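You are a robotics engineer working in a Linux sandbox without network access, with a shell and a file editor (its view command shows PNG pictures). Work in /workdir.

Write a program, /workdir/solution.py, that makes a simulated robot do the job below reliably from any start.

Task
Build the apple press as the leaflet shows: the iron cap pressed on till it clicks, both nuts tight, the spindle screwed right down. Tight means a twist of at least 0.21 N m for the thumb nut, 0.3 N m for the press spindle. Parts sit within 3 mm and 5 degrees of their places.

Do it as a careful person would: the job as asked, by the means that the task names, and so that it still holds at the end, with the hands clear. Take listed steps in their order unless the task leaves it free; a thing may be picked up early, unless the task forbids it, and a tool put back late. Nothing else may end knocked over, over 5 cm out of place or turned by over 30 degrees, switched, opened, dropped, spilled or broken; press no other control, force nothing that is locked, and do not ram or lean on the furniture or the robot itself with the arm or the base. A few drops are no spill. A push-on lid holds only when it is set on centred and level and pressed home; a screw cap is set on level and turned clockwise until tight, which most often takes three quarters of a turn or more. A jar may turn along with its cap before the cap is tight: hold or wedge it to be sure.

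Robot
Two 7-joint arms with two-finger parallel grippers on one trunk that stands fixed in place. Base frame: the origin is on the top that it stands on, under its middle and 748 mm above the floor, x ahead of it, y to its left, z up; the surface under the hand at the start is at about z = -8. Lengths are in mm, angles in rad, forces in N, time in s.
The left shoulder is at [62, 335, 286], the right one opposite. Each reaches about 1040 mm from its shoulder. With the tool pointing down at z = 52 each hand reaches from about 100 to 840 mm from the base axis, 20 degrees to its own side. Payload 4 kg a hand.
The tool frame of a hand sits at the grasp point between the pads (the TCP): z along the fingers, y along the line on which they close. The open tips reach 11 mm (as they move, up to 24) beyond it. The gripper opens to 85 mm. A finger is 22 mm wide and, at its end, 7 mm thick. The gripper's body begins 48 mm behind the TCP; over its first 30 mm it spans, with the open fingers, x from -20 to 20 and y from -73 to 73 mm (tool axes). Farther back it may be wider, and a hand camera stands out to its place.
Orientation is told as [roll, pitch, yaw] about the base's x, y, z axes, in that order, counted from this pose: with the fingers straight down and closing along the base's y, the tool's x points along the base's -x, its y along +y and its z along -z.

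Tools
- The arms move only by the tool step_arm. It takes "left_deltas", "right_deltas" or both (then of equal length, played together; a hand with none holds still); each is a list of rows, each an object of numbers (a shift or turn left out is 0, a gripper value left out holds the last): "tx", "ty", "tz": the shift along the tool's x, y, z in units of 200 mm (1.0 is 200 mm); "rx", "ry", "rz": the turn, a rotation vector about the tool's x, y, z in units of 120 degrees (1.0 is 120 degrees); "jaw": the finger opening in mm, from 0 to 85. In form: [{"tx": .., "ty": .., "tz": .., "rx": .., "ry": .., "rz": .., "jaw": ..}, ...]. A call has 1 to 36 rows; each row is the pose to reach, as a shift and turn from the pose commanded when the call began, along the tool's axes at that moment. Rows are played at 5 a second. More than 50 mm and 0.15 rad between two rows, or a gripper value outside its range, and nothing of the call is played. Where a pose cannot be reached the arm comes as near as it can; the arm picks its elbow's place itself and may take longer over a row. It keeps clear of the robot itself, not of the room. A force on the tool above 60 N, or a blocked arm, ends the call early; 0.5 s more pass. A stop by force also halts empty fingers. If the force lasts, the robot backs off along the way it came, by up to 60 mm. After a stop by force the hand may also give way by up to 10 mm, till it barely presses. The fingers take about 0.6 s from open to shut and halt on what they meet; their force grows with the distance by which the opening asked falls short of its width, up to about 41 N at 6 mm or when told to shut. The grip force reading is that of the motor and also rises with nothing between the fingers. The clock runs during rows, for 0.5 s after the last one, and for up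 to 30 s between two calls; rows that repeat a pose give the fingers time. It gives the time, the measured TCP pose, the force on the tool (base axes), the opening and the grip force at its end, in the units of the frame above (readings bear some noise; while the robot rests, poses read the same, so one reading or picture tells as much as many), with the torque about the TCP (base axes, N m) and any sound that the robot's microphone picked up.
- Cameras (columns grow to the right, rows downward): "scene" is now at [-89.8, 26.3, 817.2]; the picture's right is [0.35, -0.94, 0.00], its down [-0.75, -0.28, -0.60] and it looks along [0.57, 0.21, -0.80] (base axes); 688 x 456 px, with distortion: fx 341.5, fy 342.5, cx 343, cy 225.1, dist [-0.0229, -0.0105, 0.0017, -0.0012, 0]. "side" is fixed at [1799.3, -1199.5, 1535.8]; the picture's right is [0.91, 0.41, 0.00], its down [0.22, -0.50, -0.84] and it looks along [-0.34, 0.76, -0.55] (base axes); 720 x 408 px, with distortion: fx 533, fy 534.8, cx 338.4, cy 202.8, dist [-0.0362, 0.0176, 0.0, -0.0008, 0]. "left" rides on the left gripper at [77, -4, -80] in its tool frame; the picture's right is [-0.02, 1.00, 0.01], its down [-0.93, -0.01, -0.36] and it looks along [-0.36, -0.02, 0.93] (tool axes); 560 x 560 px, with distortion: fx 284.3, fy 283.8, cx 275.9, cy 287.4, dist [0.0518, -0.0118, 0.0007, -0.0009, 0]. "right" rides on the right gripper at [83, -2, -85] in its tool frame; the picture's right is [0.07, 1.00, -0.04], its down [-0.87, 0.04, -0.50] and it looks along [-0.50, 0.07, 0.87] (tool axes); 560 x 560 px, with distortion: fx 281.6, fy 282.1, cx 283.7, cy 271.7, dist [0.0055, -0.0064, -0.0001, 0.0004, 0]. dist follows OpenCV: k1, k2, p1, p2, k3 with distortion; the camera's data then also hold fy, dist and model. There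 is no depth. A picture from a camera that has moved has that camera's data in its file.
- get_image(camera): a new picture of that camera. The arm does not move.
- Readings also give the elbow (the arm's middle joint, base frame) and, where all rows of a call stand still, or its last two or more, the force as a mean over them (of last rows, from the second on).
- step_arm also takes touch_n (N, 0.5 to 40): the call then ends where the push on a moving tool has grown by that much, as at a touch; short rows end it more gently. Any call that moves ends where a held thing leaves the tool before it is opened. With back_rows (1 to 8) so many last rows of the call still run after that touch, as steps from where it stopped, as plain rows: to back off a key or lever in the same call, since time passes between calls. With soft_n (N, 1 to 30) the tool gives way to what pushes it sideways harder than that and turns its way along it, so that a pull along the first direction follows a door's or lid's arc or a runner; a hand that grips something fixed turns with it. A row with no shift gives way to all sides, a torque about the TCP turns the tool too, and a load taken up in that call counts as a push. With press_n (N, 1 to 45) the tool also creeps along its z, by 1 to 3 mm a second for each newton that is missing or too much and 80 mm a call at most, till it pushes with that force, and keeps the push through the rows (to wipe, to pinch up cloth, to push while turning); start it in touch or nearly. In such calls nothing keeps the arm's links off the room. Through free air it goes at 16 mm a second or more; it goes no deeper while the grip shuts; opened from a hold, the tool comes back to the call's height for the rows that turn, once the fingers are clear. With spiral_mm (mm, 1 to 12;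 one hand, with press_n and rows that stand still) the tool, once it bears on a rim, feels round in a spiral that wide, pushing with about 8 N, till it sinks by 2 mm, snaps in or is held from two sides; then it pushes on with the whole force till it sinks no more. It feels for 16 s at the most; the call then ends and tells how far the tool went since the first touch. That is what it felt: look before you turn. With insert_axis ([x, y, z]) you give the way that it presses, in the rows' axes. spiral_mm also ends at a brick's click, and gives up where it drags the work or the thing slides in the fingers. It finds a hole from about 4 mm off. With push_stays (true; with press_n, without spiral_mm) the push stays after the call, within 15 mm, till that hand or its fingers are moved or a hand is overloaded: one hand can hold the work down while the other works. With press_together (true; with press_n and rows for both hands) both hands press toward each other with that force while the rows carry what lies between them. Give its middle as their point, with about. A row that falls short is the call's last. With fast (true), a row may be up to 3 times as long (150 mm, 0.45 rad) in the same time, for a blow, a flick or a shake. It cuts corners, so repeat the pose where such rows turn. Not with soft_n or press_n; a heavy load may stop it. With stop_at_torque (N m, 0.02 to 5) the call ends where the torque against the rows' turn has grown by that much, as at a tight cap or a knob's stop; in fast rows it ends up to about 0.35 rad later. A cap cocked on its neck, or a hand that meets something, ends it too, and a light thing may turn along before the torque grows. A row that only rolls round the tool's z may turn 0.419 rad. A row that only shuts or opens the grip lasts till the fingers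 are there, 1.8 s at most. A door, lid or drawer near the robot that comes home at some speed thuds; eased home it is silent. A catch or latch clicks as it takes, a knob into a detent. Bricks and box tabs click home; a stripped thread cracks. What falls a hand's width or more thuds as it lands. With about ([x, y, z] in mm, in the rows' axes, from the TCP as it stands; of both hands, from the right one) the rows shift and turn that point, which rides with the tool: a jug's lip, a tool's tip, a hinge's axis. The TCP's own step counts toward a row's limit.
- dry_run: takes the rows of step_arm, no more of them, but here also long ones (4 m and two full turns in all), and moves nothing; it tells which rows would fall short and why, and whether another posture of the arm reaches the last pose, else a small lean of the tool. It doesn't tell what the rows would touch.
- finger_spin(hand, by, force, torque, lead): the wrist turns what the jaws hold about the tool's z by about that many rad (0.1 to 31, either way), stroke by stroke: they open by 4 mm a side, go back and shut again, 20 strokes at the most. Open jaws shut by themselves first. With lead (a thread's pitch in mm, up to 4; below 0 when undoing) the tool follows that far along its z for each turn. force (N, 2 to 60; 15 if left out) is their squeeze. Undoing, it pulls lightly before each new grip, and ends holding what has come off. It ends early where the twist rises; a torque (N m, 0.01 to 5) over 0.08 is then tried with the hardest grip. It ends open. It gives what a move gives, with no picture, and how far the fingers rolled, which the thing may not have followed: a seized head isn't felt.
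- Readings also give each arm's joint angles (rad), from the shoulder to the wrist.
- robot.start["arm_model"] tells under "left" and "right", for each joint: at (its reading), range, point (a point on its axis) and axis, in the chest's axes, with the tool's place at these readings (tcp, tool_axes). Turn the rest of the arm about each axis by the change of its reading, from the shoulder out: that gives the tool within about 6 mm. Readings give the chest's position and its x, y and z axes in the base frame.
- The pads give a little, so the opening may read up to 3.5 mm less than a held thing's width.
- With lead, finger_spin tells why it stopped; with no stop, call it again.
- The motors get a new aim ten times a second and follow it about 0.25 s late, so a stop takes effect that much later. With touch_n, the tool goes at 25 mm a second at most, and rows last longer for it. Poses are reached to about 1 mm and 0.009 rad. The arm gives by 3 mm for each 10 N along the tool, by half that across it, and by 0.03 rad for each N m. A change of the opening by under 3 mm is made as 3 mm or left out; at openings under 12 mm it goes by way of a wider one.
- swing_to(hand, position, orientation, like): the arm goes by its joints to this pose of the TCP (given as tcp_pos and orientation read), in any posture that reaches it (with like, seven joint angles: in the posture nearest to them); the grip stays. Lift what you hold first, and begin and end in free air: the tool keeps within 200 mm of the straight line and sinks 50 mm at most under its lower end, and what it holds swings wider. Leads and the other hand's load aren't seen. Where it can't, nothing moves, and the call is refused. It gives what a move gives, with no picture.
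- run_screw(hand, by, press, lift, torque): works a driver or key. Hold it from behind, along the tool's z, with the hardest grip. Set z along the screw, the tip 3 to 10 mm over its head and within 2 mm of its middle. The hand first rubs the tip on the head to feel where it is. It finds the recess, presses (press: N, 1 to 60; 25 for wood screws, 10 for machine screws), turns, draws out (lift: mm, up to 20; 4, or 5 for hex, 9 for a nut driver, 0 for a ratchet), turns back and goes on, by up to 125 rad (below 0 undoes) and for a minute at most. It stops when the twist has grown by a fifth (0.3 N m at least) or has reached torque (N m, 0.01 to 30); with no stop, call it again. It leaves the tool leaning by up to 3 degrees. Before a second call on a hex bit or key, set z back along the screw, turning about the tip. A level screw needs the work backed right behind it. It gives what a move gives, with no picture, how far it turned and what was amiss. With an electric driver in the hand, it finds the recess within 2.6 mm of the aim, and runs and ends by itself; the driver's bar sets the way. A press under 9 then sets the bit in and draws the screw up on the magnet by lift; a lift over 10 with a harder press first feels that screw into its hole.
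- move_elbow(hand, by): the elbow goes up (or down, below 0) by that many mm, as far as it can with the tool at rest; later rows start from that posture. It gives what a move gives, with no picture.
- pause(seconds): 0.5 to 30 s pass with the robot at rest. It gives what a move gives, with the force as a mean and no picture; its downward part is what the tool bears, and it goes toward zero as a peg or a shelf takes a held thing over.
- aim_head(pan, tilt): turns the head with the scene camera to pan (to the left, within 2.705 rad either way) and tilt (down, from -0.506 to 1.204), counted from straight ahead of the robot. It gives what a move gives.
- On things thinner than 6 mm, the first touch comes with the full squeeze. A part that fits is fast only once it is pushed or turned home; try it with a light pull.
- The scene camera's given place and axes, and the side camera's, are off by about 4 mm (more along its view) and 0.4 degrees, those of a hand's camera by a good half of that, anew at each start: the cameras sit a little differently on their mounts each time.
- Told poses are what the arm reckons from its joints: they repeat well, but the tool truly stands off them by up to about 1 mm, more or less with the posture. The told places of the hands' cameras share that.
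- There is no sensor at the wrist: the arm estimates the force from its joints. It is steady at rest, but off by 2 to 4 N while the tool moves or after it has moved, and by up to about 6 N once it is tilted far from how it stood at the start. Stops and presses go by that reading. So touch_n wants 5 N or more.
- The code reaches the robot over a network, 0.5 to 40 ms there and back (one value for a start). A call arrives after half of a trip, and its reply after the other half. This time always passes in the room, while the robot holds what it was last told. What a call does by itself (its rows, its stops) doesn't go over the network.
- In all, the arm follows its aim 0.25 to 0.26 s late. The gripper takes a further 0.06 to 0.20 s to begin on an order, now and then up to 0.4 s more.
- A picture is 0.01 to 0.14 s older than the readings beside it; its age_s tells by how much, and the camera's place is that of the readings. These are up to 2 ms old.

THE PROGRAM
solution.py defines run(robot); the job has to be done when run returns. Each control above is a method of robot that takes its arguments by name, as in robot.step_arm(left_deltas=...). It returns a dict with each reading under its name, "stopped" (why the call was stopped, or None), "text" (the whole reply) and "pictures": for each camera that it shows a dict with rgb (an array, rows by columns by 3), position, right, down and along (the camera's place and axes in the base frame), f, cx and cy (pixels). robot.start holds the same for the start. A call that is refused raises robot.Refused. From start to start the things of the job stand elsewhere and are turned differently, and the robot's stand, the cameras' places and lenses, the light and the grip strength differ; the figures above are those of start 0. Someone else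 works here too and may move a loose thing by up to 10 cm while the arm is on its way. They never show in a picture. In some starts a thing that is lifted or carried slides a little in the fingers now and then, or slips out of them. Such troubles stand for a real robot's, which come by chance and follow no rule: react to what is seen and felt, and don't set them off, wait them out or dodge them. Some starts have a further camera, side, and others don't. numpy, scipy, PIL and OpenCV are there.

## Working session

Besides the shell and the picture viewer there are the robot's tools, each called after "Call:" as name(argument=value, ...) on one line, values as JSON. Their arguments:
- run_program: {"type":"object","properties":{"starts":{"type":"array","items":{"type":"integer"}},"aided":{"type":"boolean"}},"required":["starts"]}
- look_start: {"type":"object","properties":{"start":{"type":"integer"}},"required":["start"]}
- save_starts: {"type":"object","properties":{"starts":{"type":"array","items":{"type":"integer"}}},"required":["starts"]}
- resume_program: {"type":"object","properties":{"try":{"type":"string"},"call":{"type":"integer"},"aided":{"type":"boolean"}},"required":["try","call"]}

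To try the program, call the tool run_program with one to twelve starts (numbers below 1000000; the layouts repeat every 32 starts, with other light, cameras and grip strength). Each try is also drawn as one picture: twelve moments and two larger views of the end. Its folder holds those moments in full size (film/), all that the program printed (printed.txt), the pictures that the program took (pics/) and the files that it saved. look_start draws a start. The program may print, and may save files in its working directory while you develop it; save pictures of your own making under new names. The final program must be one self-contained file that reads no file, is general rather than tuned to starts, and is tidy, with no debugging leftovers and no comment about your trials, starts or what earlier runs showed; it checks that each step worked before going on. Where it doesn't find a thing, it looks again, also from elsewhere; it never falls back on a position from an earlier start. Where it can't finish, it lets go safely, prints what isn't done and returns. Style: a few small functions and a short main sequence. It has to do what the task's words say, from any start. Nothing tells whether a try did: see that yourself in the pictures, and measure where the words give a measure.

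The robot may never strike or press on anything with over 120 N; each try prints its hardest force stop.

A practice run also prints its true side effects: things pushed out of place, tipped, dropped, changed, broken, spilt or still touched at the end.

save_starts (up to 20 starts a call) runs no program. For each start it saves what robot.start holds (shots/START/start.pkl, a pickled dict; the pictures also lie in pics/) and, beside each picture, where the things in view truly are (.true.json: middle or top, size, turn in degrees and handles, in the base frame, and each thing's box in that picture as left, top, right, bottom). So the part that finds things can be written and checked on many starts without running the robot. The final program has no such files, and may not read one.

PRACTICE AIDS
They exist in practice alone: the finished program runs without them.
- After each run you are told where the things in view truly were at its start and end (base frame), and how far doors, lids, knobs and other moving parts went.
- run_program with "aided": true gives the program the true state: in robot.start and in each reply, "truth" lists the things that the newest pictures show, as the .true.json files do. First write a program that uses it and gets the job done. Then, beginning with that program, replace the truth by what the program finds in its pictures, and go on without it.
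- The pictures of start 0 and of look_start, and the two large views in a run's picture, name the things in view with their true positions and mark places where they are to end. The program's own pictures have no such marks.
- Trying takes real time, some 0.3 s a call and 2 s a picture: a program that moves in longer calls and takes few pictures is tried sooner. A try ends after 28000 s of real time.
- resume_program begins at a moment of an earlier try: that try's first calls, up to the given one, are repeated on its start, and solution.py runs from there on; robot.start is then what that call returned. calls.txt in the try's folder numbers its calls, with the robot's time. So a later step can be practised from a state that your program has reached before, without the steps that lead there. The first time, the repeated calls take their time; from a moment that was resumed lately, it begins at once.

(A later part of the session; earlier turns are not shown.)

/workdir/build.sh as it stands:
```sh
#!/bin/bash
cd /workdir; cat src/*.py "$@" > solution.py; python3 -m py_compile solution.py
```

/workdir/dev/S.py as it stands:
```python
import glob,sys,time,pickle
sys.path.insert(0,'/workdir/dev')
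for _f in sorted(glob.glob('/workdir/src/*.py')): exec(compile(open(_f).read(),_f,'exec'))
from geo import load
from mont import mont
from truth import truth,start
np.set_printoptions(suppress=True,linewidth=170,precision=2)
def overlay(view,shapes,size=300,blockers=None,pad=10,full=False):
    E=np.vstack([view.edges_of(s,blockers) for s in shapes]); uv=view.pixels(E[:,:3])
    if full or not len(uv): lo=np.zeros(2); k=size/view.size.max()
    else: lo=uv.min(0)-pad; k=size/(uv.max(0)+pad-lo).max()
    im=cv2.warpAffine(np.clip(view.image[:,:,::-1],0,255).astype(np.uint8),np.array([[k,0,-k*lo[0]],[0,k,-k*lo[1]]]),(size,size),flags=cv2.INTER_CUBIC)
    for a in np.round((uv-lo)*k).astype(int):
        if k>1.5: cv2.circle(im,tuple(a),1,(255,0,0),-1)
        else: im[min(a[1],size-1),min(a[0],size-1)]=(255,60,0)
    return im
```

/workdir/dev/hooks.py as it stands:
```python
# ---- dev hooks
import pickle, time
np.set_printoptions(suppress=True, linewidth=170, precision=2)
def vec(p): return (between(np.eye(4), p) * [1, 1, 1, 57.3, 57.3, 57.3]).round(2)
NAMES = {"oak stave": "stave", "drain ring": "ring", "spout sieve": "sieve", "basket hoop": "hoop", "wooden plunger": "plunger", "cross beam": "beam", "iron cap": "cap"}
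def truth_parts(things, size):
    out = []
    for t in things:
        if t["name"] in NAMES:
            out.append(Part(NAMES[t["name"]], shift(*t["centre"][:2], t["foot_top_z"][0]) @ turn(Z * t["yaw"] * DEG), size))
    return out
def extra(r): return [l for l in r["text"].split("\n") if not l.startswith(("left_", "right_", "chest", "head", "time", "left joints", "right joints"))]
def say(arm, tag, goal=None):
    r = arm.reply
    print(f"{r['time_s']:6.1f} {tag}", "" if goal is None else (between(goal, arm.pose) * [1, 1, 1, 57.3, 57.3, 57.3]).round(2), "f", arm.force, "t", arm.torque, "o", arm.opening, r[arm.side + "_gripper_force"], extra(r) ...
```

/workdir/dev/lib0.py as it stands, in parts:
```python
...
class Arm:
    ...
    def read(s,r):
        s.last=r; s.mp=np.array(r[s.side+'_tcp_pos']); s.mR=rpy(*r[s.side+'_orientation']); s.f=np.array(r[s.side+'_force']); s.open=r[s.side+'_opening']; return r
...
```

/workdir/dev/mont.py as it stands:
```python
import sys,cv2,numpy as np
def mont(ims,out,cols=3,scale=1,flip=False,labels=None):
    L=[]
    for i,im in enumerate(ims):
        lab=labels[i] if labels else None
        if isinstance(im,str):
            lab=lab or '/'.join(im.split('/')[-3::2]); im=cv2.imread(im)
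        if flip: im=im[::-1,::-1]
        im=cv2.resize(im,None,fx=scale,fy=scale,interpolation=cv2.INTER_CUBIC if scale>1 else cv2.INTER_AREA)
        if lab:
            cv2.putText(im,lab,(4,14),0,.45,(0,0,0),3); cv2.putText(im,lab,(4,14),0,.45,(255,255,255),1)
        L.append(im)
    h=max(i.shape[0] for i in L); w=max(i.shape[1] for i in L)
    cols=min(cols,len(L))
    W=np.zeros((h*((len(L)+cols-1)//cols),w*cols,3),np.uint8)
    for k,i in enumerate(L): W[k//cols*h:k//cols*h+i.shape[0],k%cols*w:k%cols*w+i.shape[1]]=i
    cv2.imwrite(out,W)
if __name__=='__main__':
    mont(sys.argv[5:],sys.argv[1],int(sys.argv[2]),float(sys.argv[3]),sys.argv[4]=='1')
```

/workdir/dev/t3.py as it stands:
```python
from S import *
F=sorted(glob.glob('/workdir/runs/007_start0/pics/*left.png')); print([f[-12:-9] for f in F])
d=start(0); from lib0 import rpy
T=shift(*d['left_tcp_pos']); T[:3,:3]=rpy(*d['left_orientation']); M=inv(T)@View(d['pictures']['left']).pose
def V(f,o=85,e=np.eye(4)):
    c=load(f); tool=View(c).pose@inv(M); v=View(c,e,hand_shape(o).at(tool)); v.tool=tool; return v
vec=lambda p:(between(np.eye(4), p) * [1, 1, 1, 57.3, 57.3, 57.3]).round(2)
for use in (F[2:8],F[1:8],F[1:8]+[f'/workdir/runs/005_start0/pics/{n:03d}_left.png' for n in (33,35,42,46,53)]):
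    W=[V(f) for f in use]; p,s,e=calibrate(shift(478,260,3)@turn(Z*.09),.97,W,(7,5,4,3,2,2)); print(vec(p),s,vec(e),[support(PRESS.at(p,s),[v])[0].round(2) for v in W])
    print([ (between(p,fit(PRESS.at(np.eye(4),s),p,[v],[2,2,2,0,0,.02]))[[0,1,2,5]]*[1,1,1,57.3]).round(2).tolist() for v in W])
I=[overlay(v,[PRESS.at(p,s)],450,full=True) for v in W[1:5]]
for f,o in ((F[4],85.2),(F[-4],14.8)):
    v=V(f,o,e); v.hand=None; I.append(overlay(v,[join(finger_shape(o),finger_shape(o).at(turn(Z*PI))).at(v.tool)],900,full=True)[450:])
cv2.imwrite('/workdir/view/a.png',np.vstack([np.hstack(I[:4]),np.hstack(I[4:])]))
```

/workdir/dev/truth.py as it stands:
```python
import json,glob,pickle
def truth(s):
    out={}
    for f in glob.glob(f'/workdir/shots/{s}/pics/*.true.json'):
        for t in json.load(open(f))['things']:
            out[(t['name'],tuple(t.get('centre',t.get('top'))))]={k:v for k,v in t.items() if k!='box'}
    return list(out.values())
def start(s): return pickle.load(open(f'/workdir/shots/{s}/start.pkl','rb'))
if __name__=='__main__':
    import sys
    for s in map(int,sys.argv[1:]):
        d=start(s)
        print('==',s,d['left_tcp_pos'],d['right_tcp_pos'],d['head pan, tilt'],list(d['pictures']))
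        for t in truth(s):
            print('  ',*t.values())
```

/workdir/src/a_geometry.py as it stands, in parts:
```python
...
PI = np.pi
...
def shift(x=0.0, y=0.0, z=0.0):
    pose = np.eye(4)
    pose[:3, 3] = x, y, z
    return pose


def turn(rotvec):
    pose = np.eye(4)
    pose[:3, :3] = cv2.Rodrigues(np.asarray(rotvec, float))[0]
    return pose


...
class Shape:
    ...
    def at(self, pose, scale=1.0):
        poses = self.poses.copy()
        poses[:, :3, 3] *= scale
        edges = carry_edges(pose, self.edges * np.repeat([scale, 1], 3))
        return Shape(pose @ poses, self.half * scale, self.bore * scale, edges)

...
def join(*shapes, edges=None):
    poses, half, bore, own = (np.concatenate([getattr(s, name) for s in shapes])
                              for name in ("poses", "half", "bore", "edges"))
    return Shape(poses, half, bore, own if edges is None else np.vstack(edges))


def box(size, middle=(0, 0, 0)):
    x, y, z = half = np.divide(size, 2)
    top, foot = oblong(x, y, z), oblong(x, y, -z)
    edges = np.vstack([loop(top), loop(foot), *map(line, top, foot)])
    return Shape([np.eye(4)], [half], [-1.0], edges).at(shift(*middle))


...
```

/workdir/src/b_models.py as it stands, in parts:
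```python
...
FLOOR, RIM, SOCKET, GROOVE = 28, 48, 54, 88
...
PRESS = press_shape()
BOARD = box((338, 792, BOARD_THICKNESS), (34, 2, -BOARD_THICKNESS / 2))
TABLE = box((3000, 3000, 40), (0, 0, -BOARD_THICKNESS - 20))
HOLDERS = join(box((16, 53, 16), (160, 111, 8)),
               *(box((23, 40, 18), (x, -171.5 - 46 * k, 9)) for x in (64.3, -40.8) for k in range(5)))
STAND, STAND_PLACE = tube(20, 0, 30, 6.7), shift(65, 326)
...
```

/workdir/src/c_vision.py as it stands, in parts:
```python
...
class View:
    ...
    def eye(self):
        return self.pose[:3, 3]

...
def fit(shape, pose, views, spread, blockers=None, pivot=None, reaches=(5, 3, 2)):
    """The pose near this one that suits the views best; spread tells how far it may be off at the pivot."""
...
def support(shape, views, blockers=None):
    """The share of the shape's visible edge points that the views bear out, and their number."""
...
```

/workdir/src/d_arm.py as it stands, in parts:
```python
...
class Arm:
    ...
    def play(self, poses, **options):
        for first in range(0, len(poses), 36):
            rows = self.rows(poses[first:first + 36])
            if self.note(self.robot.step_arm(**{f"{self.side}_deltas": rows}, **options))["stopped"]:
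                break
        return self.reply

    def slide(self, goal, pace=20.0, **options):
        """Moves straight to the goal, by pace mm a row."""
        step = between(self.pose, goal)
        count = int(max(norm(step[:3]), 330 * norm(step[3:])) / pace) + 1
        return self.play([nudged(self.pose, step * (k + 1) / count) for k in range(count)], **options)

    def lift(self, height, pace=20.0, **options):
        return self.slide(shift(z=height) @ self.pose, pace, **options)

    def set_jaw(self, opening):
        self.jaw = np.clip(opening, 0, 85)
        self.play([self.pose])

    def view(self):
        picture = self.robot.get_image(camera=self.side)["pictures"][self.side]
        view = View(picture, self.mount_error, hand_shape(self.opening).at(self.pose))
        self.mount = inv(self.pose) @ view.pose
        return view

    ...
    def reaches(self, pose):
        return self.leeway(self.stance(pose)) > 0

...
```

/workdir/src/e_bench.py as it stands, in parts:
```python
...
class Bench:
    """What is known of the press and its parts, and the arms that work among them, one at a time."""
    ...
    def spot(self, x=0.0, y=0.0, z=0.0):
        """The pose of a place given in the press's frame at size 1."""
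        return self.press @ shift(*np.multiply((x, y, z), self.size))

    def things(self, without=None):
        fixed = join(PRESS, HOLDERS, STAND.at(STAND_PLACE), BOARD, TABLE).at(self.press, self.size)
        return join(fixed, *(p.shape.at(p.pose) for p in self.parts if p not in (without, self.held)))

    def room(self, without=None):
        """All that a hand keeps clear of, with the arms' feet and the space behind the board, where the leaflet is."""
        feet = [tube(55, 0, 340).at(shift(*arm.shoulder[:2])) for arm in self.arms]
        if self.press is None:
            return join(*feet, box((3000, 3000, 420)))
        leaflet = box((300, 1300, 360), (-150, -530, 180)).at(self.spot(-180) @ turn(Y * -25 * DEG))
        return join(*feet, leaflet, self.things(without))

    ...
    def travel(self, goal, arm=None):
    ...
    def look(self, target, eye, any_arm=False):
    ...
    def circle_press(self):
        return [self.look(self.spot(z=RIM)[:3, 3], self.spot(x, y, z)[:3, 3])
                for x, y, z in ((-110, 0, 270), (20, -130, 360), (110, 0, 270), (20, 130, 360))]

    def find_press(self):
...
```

View /workdir/view/a.png

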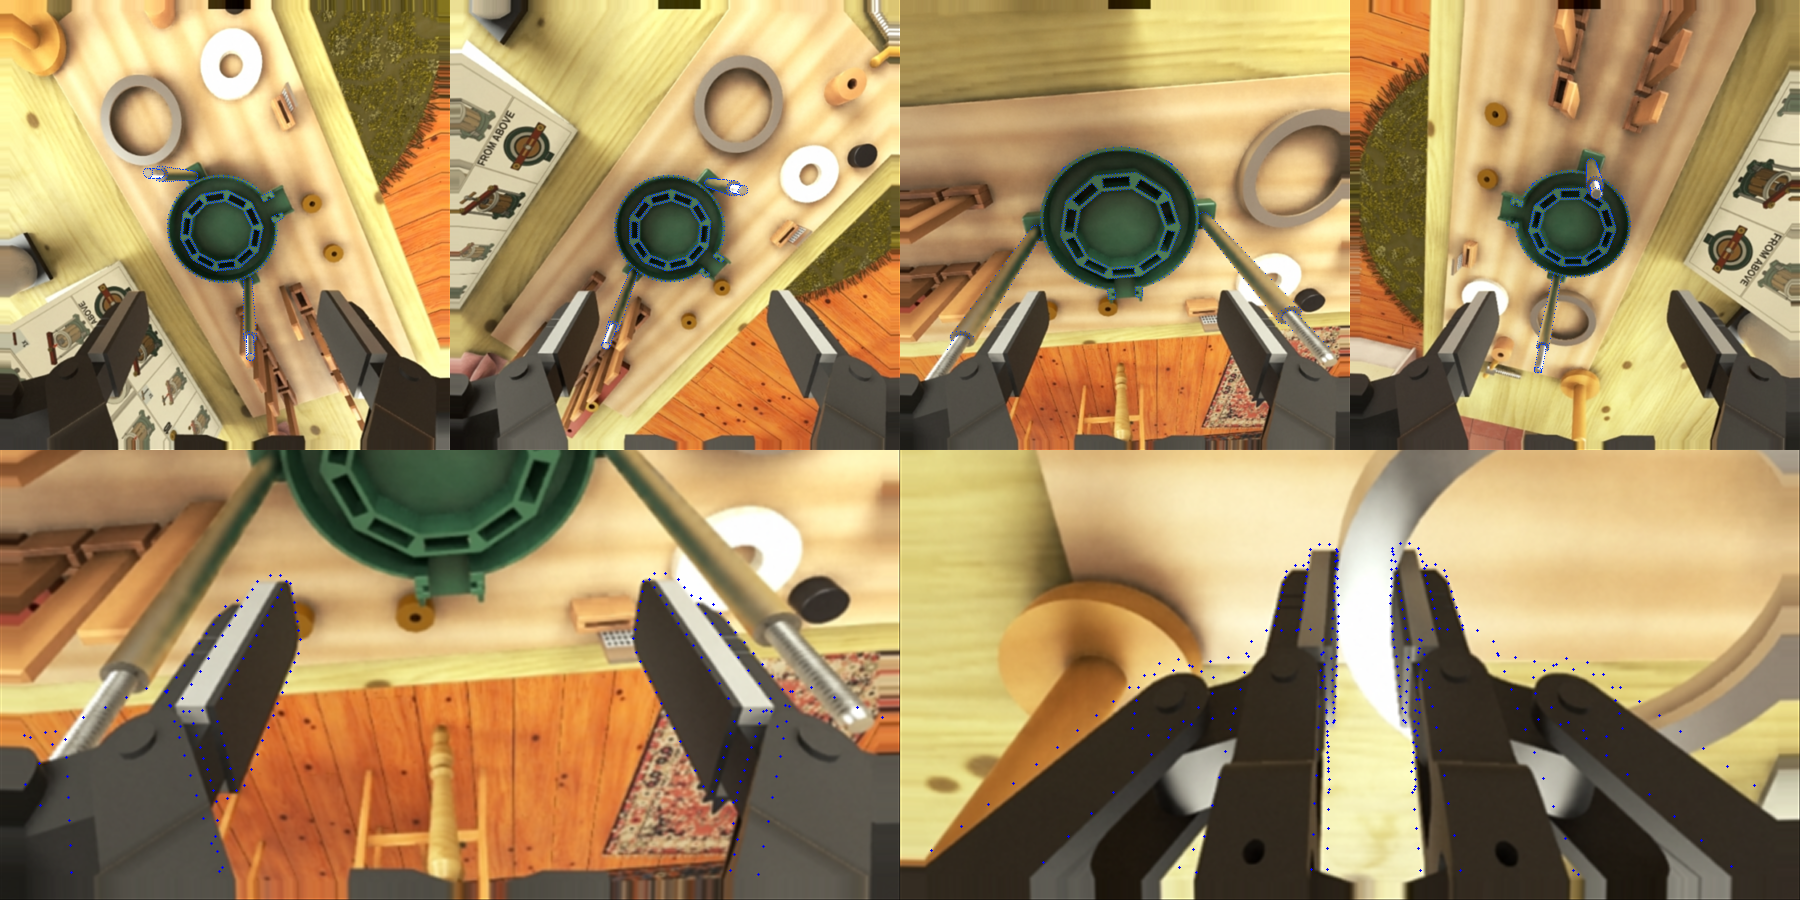

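```bash
cd /workdir; cat >> dev/t3.py <<'E'
W=[V(f,85.2,e) for f in F[1:8]]
for v in W: v.pose=inv(v.tool)@v.pose; v.hand=None
for s in (1,-1):
    q=fit(box((22,6.4,37.5)),shift(0,s*45.8,-10),W,[2,2,2,.01,.01,.01],reaches=(6,4,3,2)); print(vec(q))
E
python3 dev/t3.py | tail -2
python3 - <<'E'
import re
p='/workdir/src/e_bench.py'; s=open(p).read()
s=s.replace('''        return [self.look(self.spot(z=RIM)[:3, 3], self.spot(x, y, z)[:3, 3])
                for x, y, z in ((-110, 0, 270), (20, -130, 360), (110, 0, 270), (20, 130, 360))]
''','''        sights = [((20, 110, 30), (-90, 90, 300)), ((20, -110, 30), (-90, -90, 320)), ((30, 0, 30), (20, -60, 380)),
                  ((40, -100, 30), (150, -90, 300)), ((40, 100, 30), (150, 90, 260))]
        return [self.look(self.spot(*target)[:3, 3], self.spot(*eye)[:3, 3]) for target, eye in sights]
''')
s=s.replace('''        fixed = join(PRESS, HOLDERS, STAND.at(STAND_PLACE), BOARD, TABLE).at(self.press, self.size)''','''        fixed = join(PRESS, HOLDERS, STAND.at(STAND_PLACE)).at(self.press, self.size)''')
s=s.replace('''    def room(self, without=None):''','''    def ground(self):
        return join(BOARD, TABLE).at(self.press, self.size)

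    def room(self, without=None):''')
s=s.replace("return join(*feet, leaflet, self.things(without))","return join(*feet, leaflet, self.ground(), self.things(without))")
open(p,'w').write(s)
E
cat > dev/x2.py <<'E'
def run(robot):
    b = Bench(robot)
    b.find_press(); a = b.arm
    print(vec(b.press), b.size, vec(a.mount_error))
    b.parts = truth_parts(robot.start["truth"], b.size)
    a.jaw = 0; g = b.spot(-60, 120, 0) @ turn(X * PI) @ turn(Z * -1.57) @ shift(z=-24.4)
    g = b.spot(40, 230, 0) @ turn(X * PI) @ shift(z=-24.4)
    b.travel(shift(z=20) @ g)
    for z in (2, 0, -2, -4, -6): a.slide(shift(z=z) @ g, 5); say(a, f"touch {z}", g)
    a.lift(30)
    part = b.parts[9]; H = 115 * b.size
    grip = shift(z=H - 20 + 23) @ turn(X * PI)
    if not a.reaches(part.pose @ grip): part.pose = part.pose @ turn(Z * PI)
    a.jaw = 26; b.travel(shift(z=40) @ part.pose @ grip)
    part.pose = fit(part.shape, part.pose, [a.view()] + b.views[2:], [2, 2, .1, .01, .01, .05], b.things(part)); print(vec(part.pose))
    a.slide(part.pose @ grip, 12); say(a, "at", part.pose @ grip); a.set_jaw(0); say(a, "shut", part.pose @ grip)
    b.held, b.hold = part, inv(grip); a.lift(40)
    def measure():
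        v = a.view()
        p = fit(part.shape, a.pose @ b.hold, [v], [2, .5, 2, .01, .03, .01], b.things(), a.pose @ shift(z=12))
        b.hold = inv(a.pose) @ p
        q = fit(PRESS.at(np.eye(4), b.size), b.press, [v], [.7, .7, .4, 0, 0, .003], part.shape.at(p), reaches=(3, 2))
        print("  hold", vec(grip @ b.hold), round(support(part.shape.at(p), [v])[0], 2), "press", vec(inv(b.press) @ q))
        return q @ inv(b.press)
    seat = b.press @ turn(Z * PI) @ shift(SOCKET * b.size, 0, FLOOR * b.size) @ turn(Z * PI / 2)
    b.travel(shift(z=28) @ seat @ inv(b.hold))
    for dx, dy in ((0, 0), (0, .5), (0, -.5), (0, 1), (0, -1), (0, 1.5), (0, -1.5), (.5, 0), (-.5, 0), (1, 0), (-1, 0), (1.5, 0), (-1.5, 0), (2, 2)):
        s = measure() @ seat @ shift(dx, dy)
        for k in range(5):
            a.slide(shift(z=22 - .3 * k) @ s @ inv(b.hold)); e = vec(inv(s) @ a.pose @ b.hold)
            if norm(e[:2]) < .2: break
        if dx == 2: break
        a.slide(shift(z=12) @ s @ inv(b.hold), 2, touch_n=8)
        print(dx, dy, k, e, "->", vec(inv(s) @ a.pose @ b.hold), a.force, bool(a.reply["stopped"]))
        a.slide(shift(z=26) @ s @ inv(b.hold), 5)
    a.lift(-1); a.play([a.pose] * 4, press_n=8, spiral_mm=4); say(a, "spiral"); print(vec(inv(seat) @ a.pose @ b.hold)); measure()
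    a.set_jaw(24); a.lift(40)
    print([t for t in robot.get_image(camera="left")["truth"] if "stave" in t["name"] and t["centre"][1] > 150])
E
./build.sh dev/hooks.py dev/x2.py
```

```text
[  1.69  44.58 -10.02   0.63   0.78  -0.63]
[  1.94 -45.35 -10.25  -0.69   0.74   0.77]
```

Call:
run_program(starts=[0], aided=true)

```text
start 0: the program ran to its end; ended at 143 s after 136 calls; force stops 0; side effects: none; picture: runs/008_start0/film.png
truly, at the start (base frame, mm): oak stave middle [570.0, -75.0, 59.0], turned 94.0 degrees; oak stave middle [566.0, -31.0, 59.0], turned -85.0 degrees; oak stave middle [562.0, 14.0, 59.0], turned -85.0 degrees; oak stave middle [558.0, 58.0, 59.0], turned -85.0 degrees; oak stave middle [531.0, 115.0, 59.0], turned 94.0 degrees; oak stave middle [469.0, -84.0, 59.0], turned -85.0 degrees; oak stave middle [443.0, -47.0, 59.0], turned 92.0 degrees; oak stave middle [460.0, 4.0, 59.0], turned -87.0 degrees; oak stave middle [456.0, 49.0, 59.0], turned -85.0 degrees; oak stave middle [452.0, 93.0, 59.0], turned -85.0 degrees; drain ring middle [574.0, 477.0, 8.0], turned -161.0 degrees; spout sieve middle [630.0, 398.0, 25.0], turned -84.0 degrees; basket hoop middle [420.0, 460.0, 12.0], turned 169.0 degrees; wooden plunger middle [318.0, 626.0, 60.0], turned 106.0 degrees; cross beam middle [621.0, -108.0, 14.0], turned -82.0 degrees; iron cap middle [609.0, 551.0, 11.0], turned -56.0 degrees
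truly, at the end (base frame, mm): oak stave middle [570.0, -75.0, 59.0], turned 94.0 degrees; oak stave middle [566.0, -31.0, 59.0], turned -85.0 degrees; oak stave middle [562.0, 14.0, 59.0], turned -85.0 degrees; oak stave middle [558.0, 58.0, 59.0], turned -85.0 degrees; oak stave middle [531.0, 115.0, 59.0], turned 94.0 degrees; oak stave middle [469.0, -84.0, 59.0], turned -85.0 degrees; oak stave middle [443.0, -47.0, 59.0], turned 92.0 degrees; oak stave middle [460.0, 4.0, 59.0], turned -87.0 degrees; oak stave middle [456.0, 49.0, 59.0], turned -85.0 degrees; oak stave middle [423.0, 257.0, 87.0], turned -84.0 degrees; drain ring middle [574.0, 477.0, 8.0], turned -161.0 degrees; spout sieve middle [630.0, 398.0, 25.0], turned -84.0 degrees; basket hoop middle [420.0, 460.0, 12.0], turned 169.0 degrees; wooden plunger middle [318.0, 626.0, 60.0], turned 106.0 degrees; cross beam middle [621.0, -108.0, 14.0], turned -82.0 degrees; iron cap middle [609.0, 551.0, 11.0], turned -56.0 degrees
 [ 0.02 -0.44 12.9  -0.02  0.06  0.01] [0.8 0.  0.9] False
  hold [-1.12  0.41 -1.91  0.09  1.   -0.07] 0.82 press [ 0.17 -0.03 -0.12  0.    0.   -0.05]
0 -1 0 [-0.15  0.07 21.98  0.09  0.08 -0.03] -> [-0.01  0.22 12.18 -0.03  0.08 -0.03] [ 1.7 -0.2  0.9] False
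  hold [-1.18  1.21 -1.97  0.55  1.1  -0.22] 0.81 press [ 0.17 -0.11  0.07  0.    0.   -0.03]
0 1.5 4 [-0.75 -0.51 20.32 -0.25  0.18  0.2 ] -> [ 0.42  0.53 16.53 -0.02 -0.22  0.03] [0.7 0.  0.9] True
  hold [ 0.67  0.23 -1.68 -0.06  0.29 -0.21] 0.81 press [ 0.2  -0.07 -0.03  0.    0.   -0.05]
0 -1.5 4 [-0.57 -0.7  20.82 -0.    0.29  0.06] -> [ 1.    0.71 11.73  0.12 -0.29 -0.06] [ 1.1 -1.8  1.8] False
  hold [-0.9   1.05 -1.78  0.34  0.89 -0.26] 0.84 press [ 0.3   0.06  0.07  0.    0.   -0.04]
0.5 0 4 [ 0.39  0.3  21.12  0.   -0.43 -0.  ] -> [-0.41 -0.07 11.71 -0.06  0.2  -0.12] [ 1.3 -0.8  0.1] False
  hold [ 0.86  0.91 -1.81  0.36  0.12 -0.39] 0.8 press [ 0.16 -0.06 -0.09  0.    0.   -0.05]
-0.5 0 0 [ 0.16 -0.   20.85  0.19 -0.06 -0.23] -> [ 1.45  0.41 16.87  0.25 -0.63 -0.23] [ 2.7 -2.2  0.3] True
  hold [-0.5   0.92 -1.84  0.3   0.92 -0.93] 0.83 press [-0.03 -0.32  0.06  0.    0.   -0.04]
1 0 4 [-0.2  -0.63 20.77 -0.21  0.12 -0.38] -> [-0.46  0.34 12.06  0.13  0.41 -0.09] [1.7 0.5 1.6] False
  hold [ 0.39  1.11 -1.68  0.41  0.49 -1.09] 0.85 press [ 0.06 -0.22 -0.11  0.    0.   -0.06]
-1 0 1 [-0.08  0.1  21.8   0.01  0.09 -0.23] -> [ 1.21  0.93 17.02  0.14 -0.42 -0.23] [ 1.4 -2.1  1.8] True
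  hold [-0.96  1.09 -1.94  0.29  1.11 -1.31] 0.83 press [ 0.04  0.01 -0.2   0.    0.   -0.05]
1.5 0 3 [ 0.    0.13 20.93  0.19 -0.2   0.05] -> [-0.8   0.54 16.73  0.3   0.2  -0.06] [0.9 0.8 0.8] True
  hold [ 0.39  0.62 -1.58  0.14  0.41 -1.58] 0.83 press [ 0.05 -0.1  -0.04  0.    0.   -0.02]
-1.5 0 4 [ 0.44  0.82 20.84  0.43  0.08  0.16] -> [ 0.02  0.13 18.53 -0.08  0.01  0.04] [ 0.8 -1.4  0.5] True
  hold [-0.86  0.66 -1.91  0.07  1.14 -1.8 ] 0.84 press [ 0.12 -0.36 -0.19  0.    0.   -0.04]
 140.4 spiral  f [1.3 0.6 1.3] t [-0.13  0.27 -0.05] o 8.8 40.6 ['the left tool went since the first touch: [-1.4, -1.3, -18.7]', 'stopped in row 4 (left hand): it sank and bears again, or is held from two sides; the commanded pose is now the measured one']
[ 2.32  0.69 -1.34  0.2   0.46 -0.83]
  hold [-1.67  0.83 -1.19  0.05  1.68 -1.79] 0.7 press [ 0.15 -0.    0.05  0.    0.   -0.05]
[{'name': 'oak stave', 'centre': [423.0, 257.0, 87.0], 'size': [25.0, 9.0, 112.0], 'yaw': -84.0, 'tilt': 0, 'foot_top_z': [31.0, 142.0]}]
```

```bash
cd /workdir; head -22 runs/008_start0/printed.txt
```

```text
[np.float64(0.39), np.float64(0.39), np.float64(0.33)]
[475.42 262.24   3.07   0.     0.     5.29] 0.9703511000952605 [ 1.81  1.78 -0.77 -0.23 -0.07 -0.24]
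  35.4 touch 2 [ 0.89 -0.44  1.43 -0.23 -0.02 -0.33] f [ 1.4 -0.1  0.7] t [-0.03  0.2   0.16] o 0.0 29.8 []
  36.2 touch 0 [-0.31  0.26  0.83  0.27  0.14  0.19] f [ 1.5 -0.3  0.3] t [0.08 0.16 0.12] o 0.0 31.4 []
  36.9 touch -2 [-0.21  0.06 -0.07  0.    0.   -0.21] f [-0.9 -0.4  6.1] t [0.12 0.11 0.04] o 0.0 31.1 []
  37.6 touch -4 [-0.21  0.06 -0.07  0.11  0.01 -0.21] f [-3.1 -1.7 13.7] t [0.04 0.14 0.1 ] o 0.0 30.7 []
  38.6 touch -6 [-0.21  0.06 -0.07  0.29  0.03  0.08] f [-7.2 -1.2 25.8] t [-0.01  0.19 -0.09] o 0.0 30.9 []
[452.1   93.06   4.    -0.32  -0.44 -84.19]
  46.4 at [ 0.1  -0.23 -0.49 -0.08  0.04 -0.19] f [ 1.1  0.3 -0.1] t [-0.08  0.32  0.09] o 26.0 0.1 []
  47.4 shut [ 0.1  -0.33 -0.39 -0.08  0.04 -0.19] f [ 1.2  0.2 -0.1] t [-0.08  0.32  0.09] o 8.8 40.8 []
  hold [-0.96  0.23  0.25  0.06  1.13  0.01] 0.76 press [ 0.08  0.15  0.01  0.    0.   -0.01]
0 0 4 [-0.33 -0.79 20.92 -0.05  0.16  0.13] -> [ 0.48  0.37 11.63  0.06 -0.36  0.13] [0.7 0.  0.2] False
  hold [ 1.07  0.41 -1.11  0.1   0.37  0.03] 0.79 press [ 0.15 -0.17 -0.03  0.    0.   -0.03]
0 0.5 4 [-0.49 -0.11 20.81 -0.13 -0.15  0.17] -> [ 1.18  0.11 12.41  0.21 -0.15 -0.34] [ 0.7 -3.2  1.9] False
  hold [-0.81 -0.21 -1.63 -0.06  1.03 -0.09] 0.82 press [-0.12 -0.33  0.1   0.    0.   -0.02]
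0 -0.5 4 [ 0.17  0.63 20.74 -0.06  0.11  0.44] -> [-0.2  -0.05 11.84 -0.06  0.11 -0.02] [ 1.2 -1.6  0.6] False
  hold [-0.67  0.7  -2.13  0.21  0.97 -0.02] 0.82 press [ 0.21 -0.36 -0.06  0.    0.   -0.03]
0 1 4 [-0.18 -0.52 20.   -0.42 -0.06  0.  ] -> [ 0.02 -0.44 12.9  -0.02  0.06  0.01] [0.8 0.  0.9] False
  hold [-1.12  0.41 -1.91  0.09  1.   -0.07] 0.82 press [ 0.17 -0.03 -0.12  0.    0.   -0.05]
0 -1 0 [-0.15  0.07 21.98  0.09  0.08 -0.03] -> [-0.01  0.22 12.18 -0.03  0.08 -0.03] [ 1.7 -0.2  0.9] False
  hold [-1.18  1.21 -1.97  0.55  1.1  -0.22] 0.81 press [ 0.17 -0.11  0.07  0.    0.   -0.03]
0 1.5 4 [-0.75 -0.51 20.32 -0.25  0.18  0.2 ] -> [ 0.42  0.53 16.53 -0.02 -0.22  0.03] [0.7 0.  0.9] True
```

```bash
cd /workdir; cat > dev/t4.py <<'E'
from S import *
F=sorted(glob.glob('/workdir/runs/008_start0/pics/*left.png')); print([f[-12:-9] for f in F])
I=[cv2.imread(F[9]),cv2.imread(F[10])]+[cv2.resize(cv2.imread(F[10])[250:490,170:410],(560,560),interpolation=cv2.INTER_CUBIC)]
mont(I,'/workdir/view/a.png',3,1)
E
python3 dev/t4.py
```

```text
['000', '001', '006', '008', '011', '013', '015', '019', '022', '033', '040', '049', '058', '067', '076', '080', '090', '099', '108', '112', '122', '127', '135', '144', '154', '157']
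```

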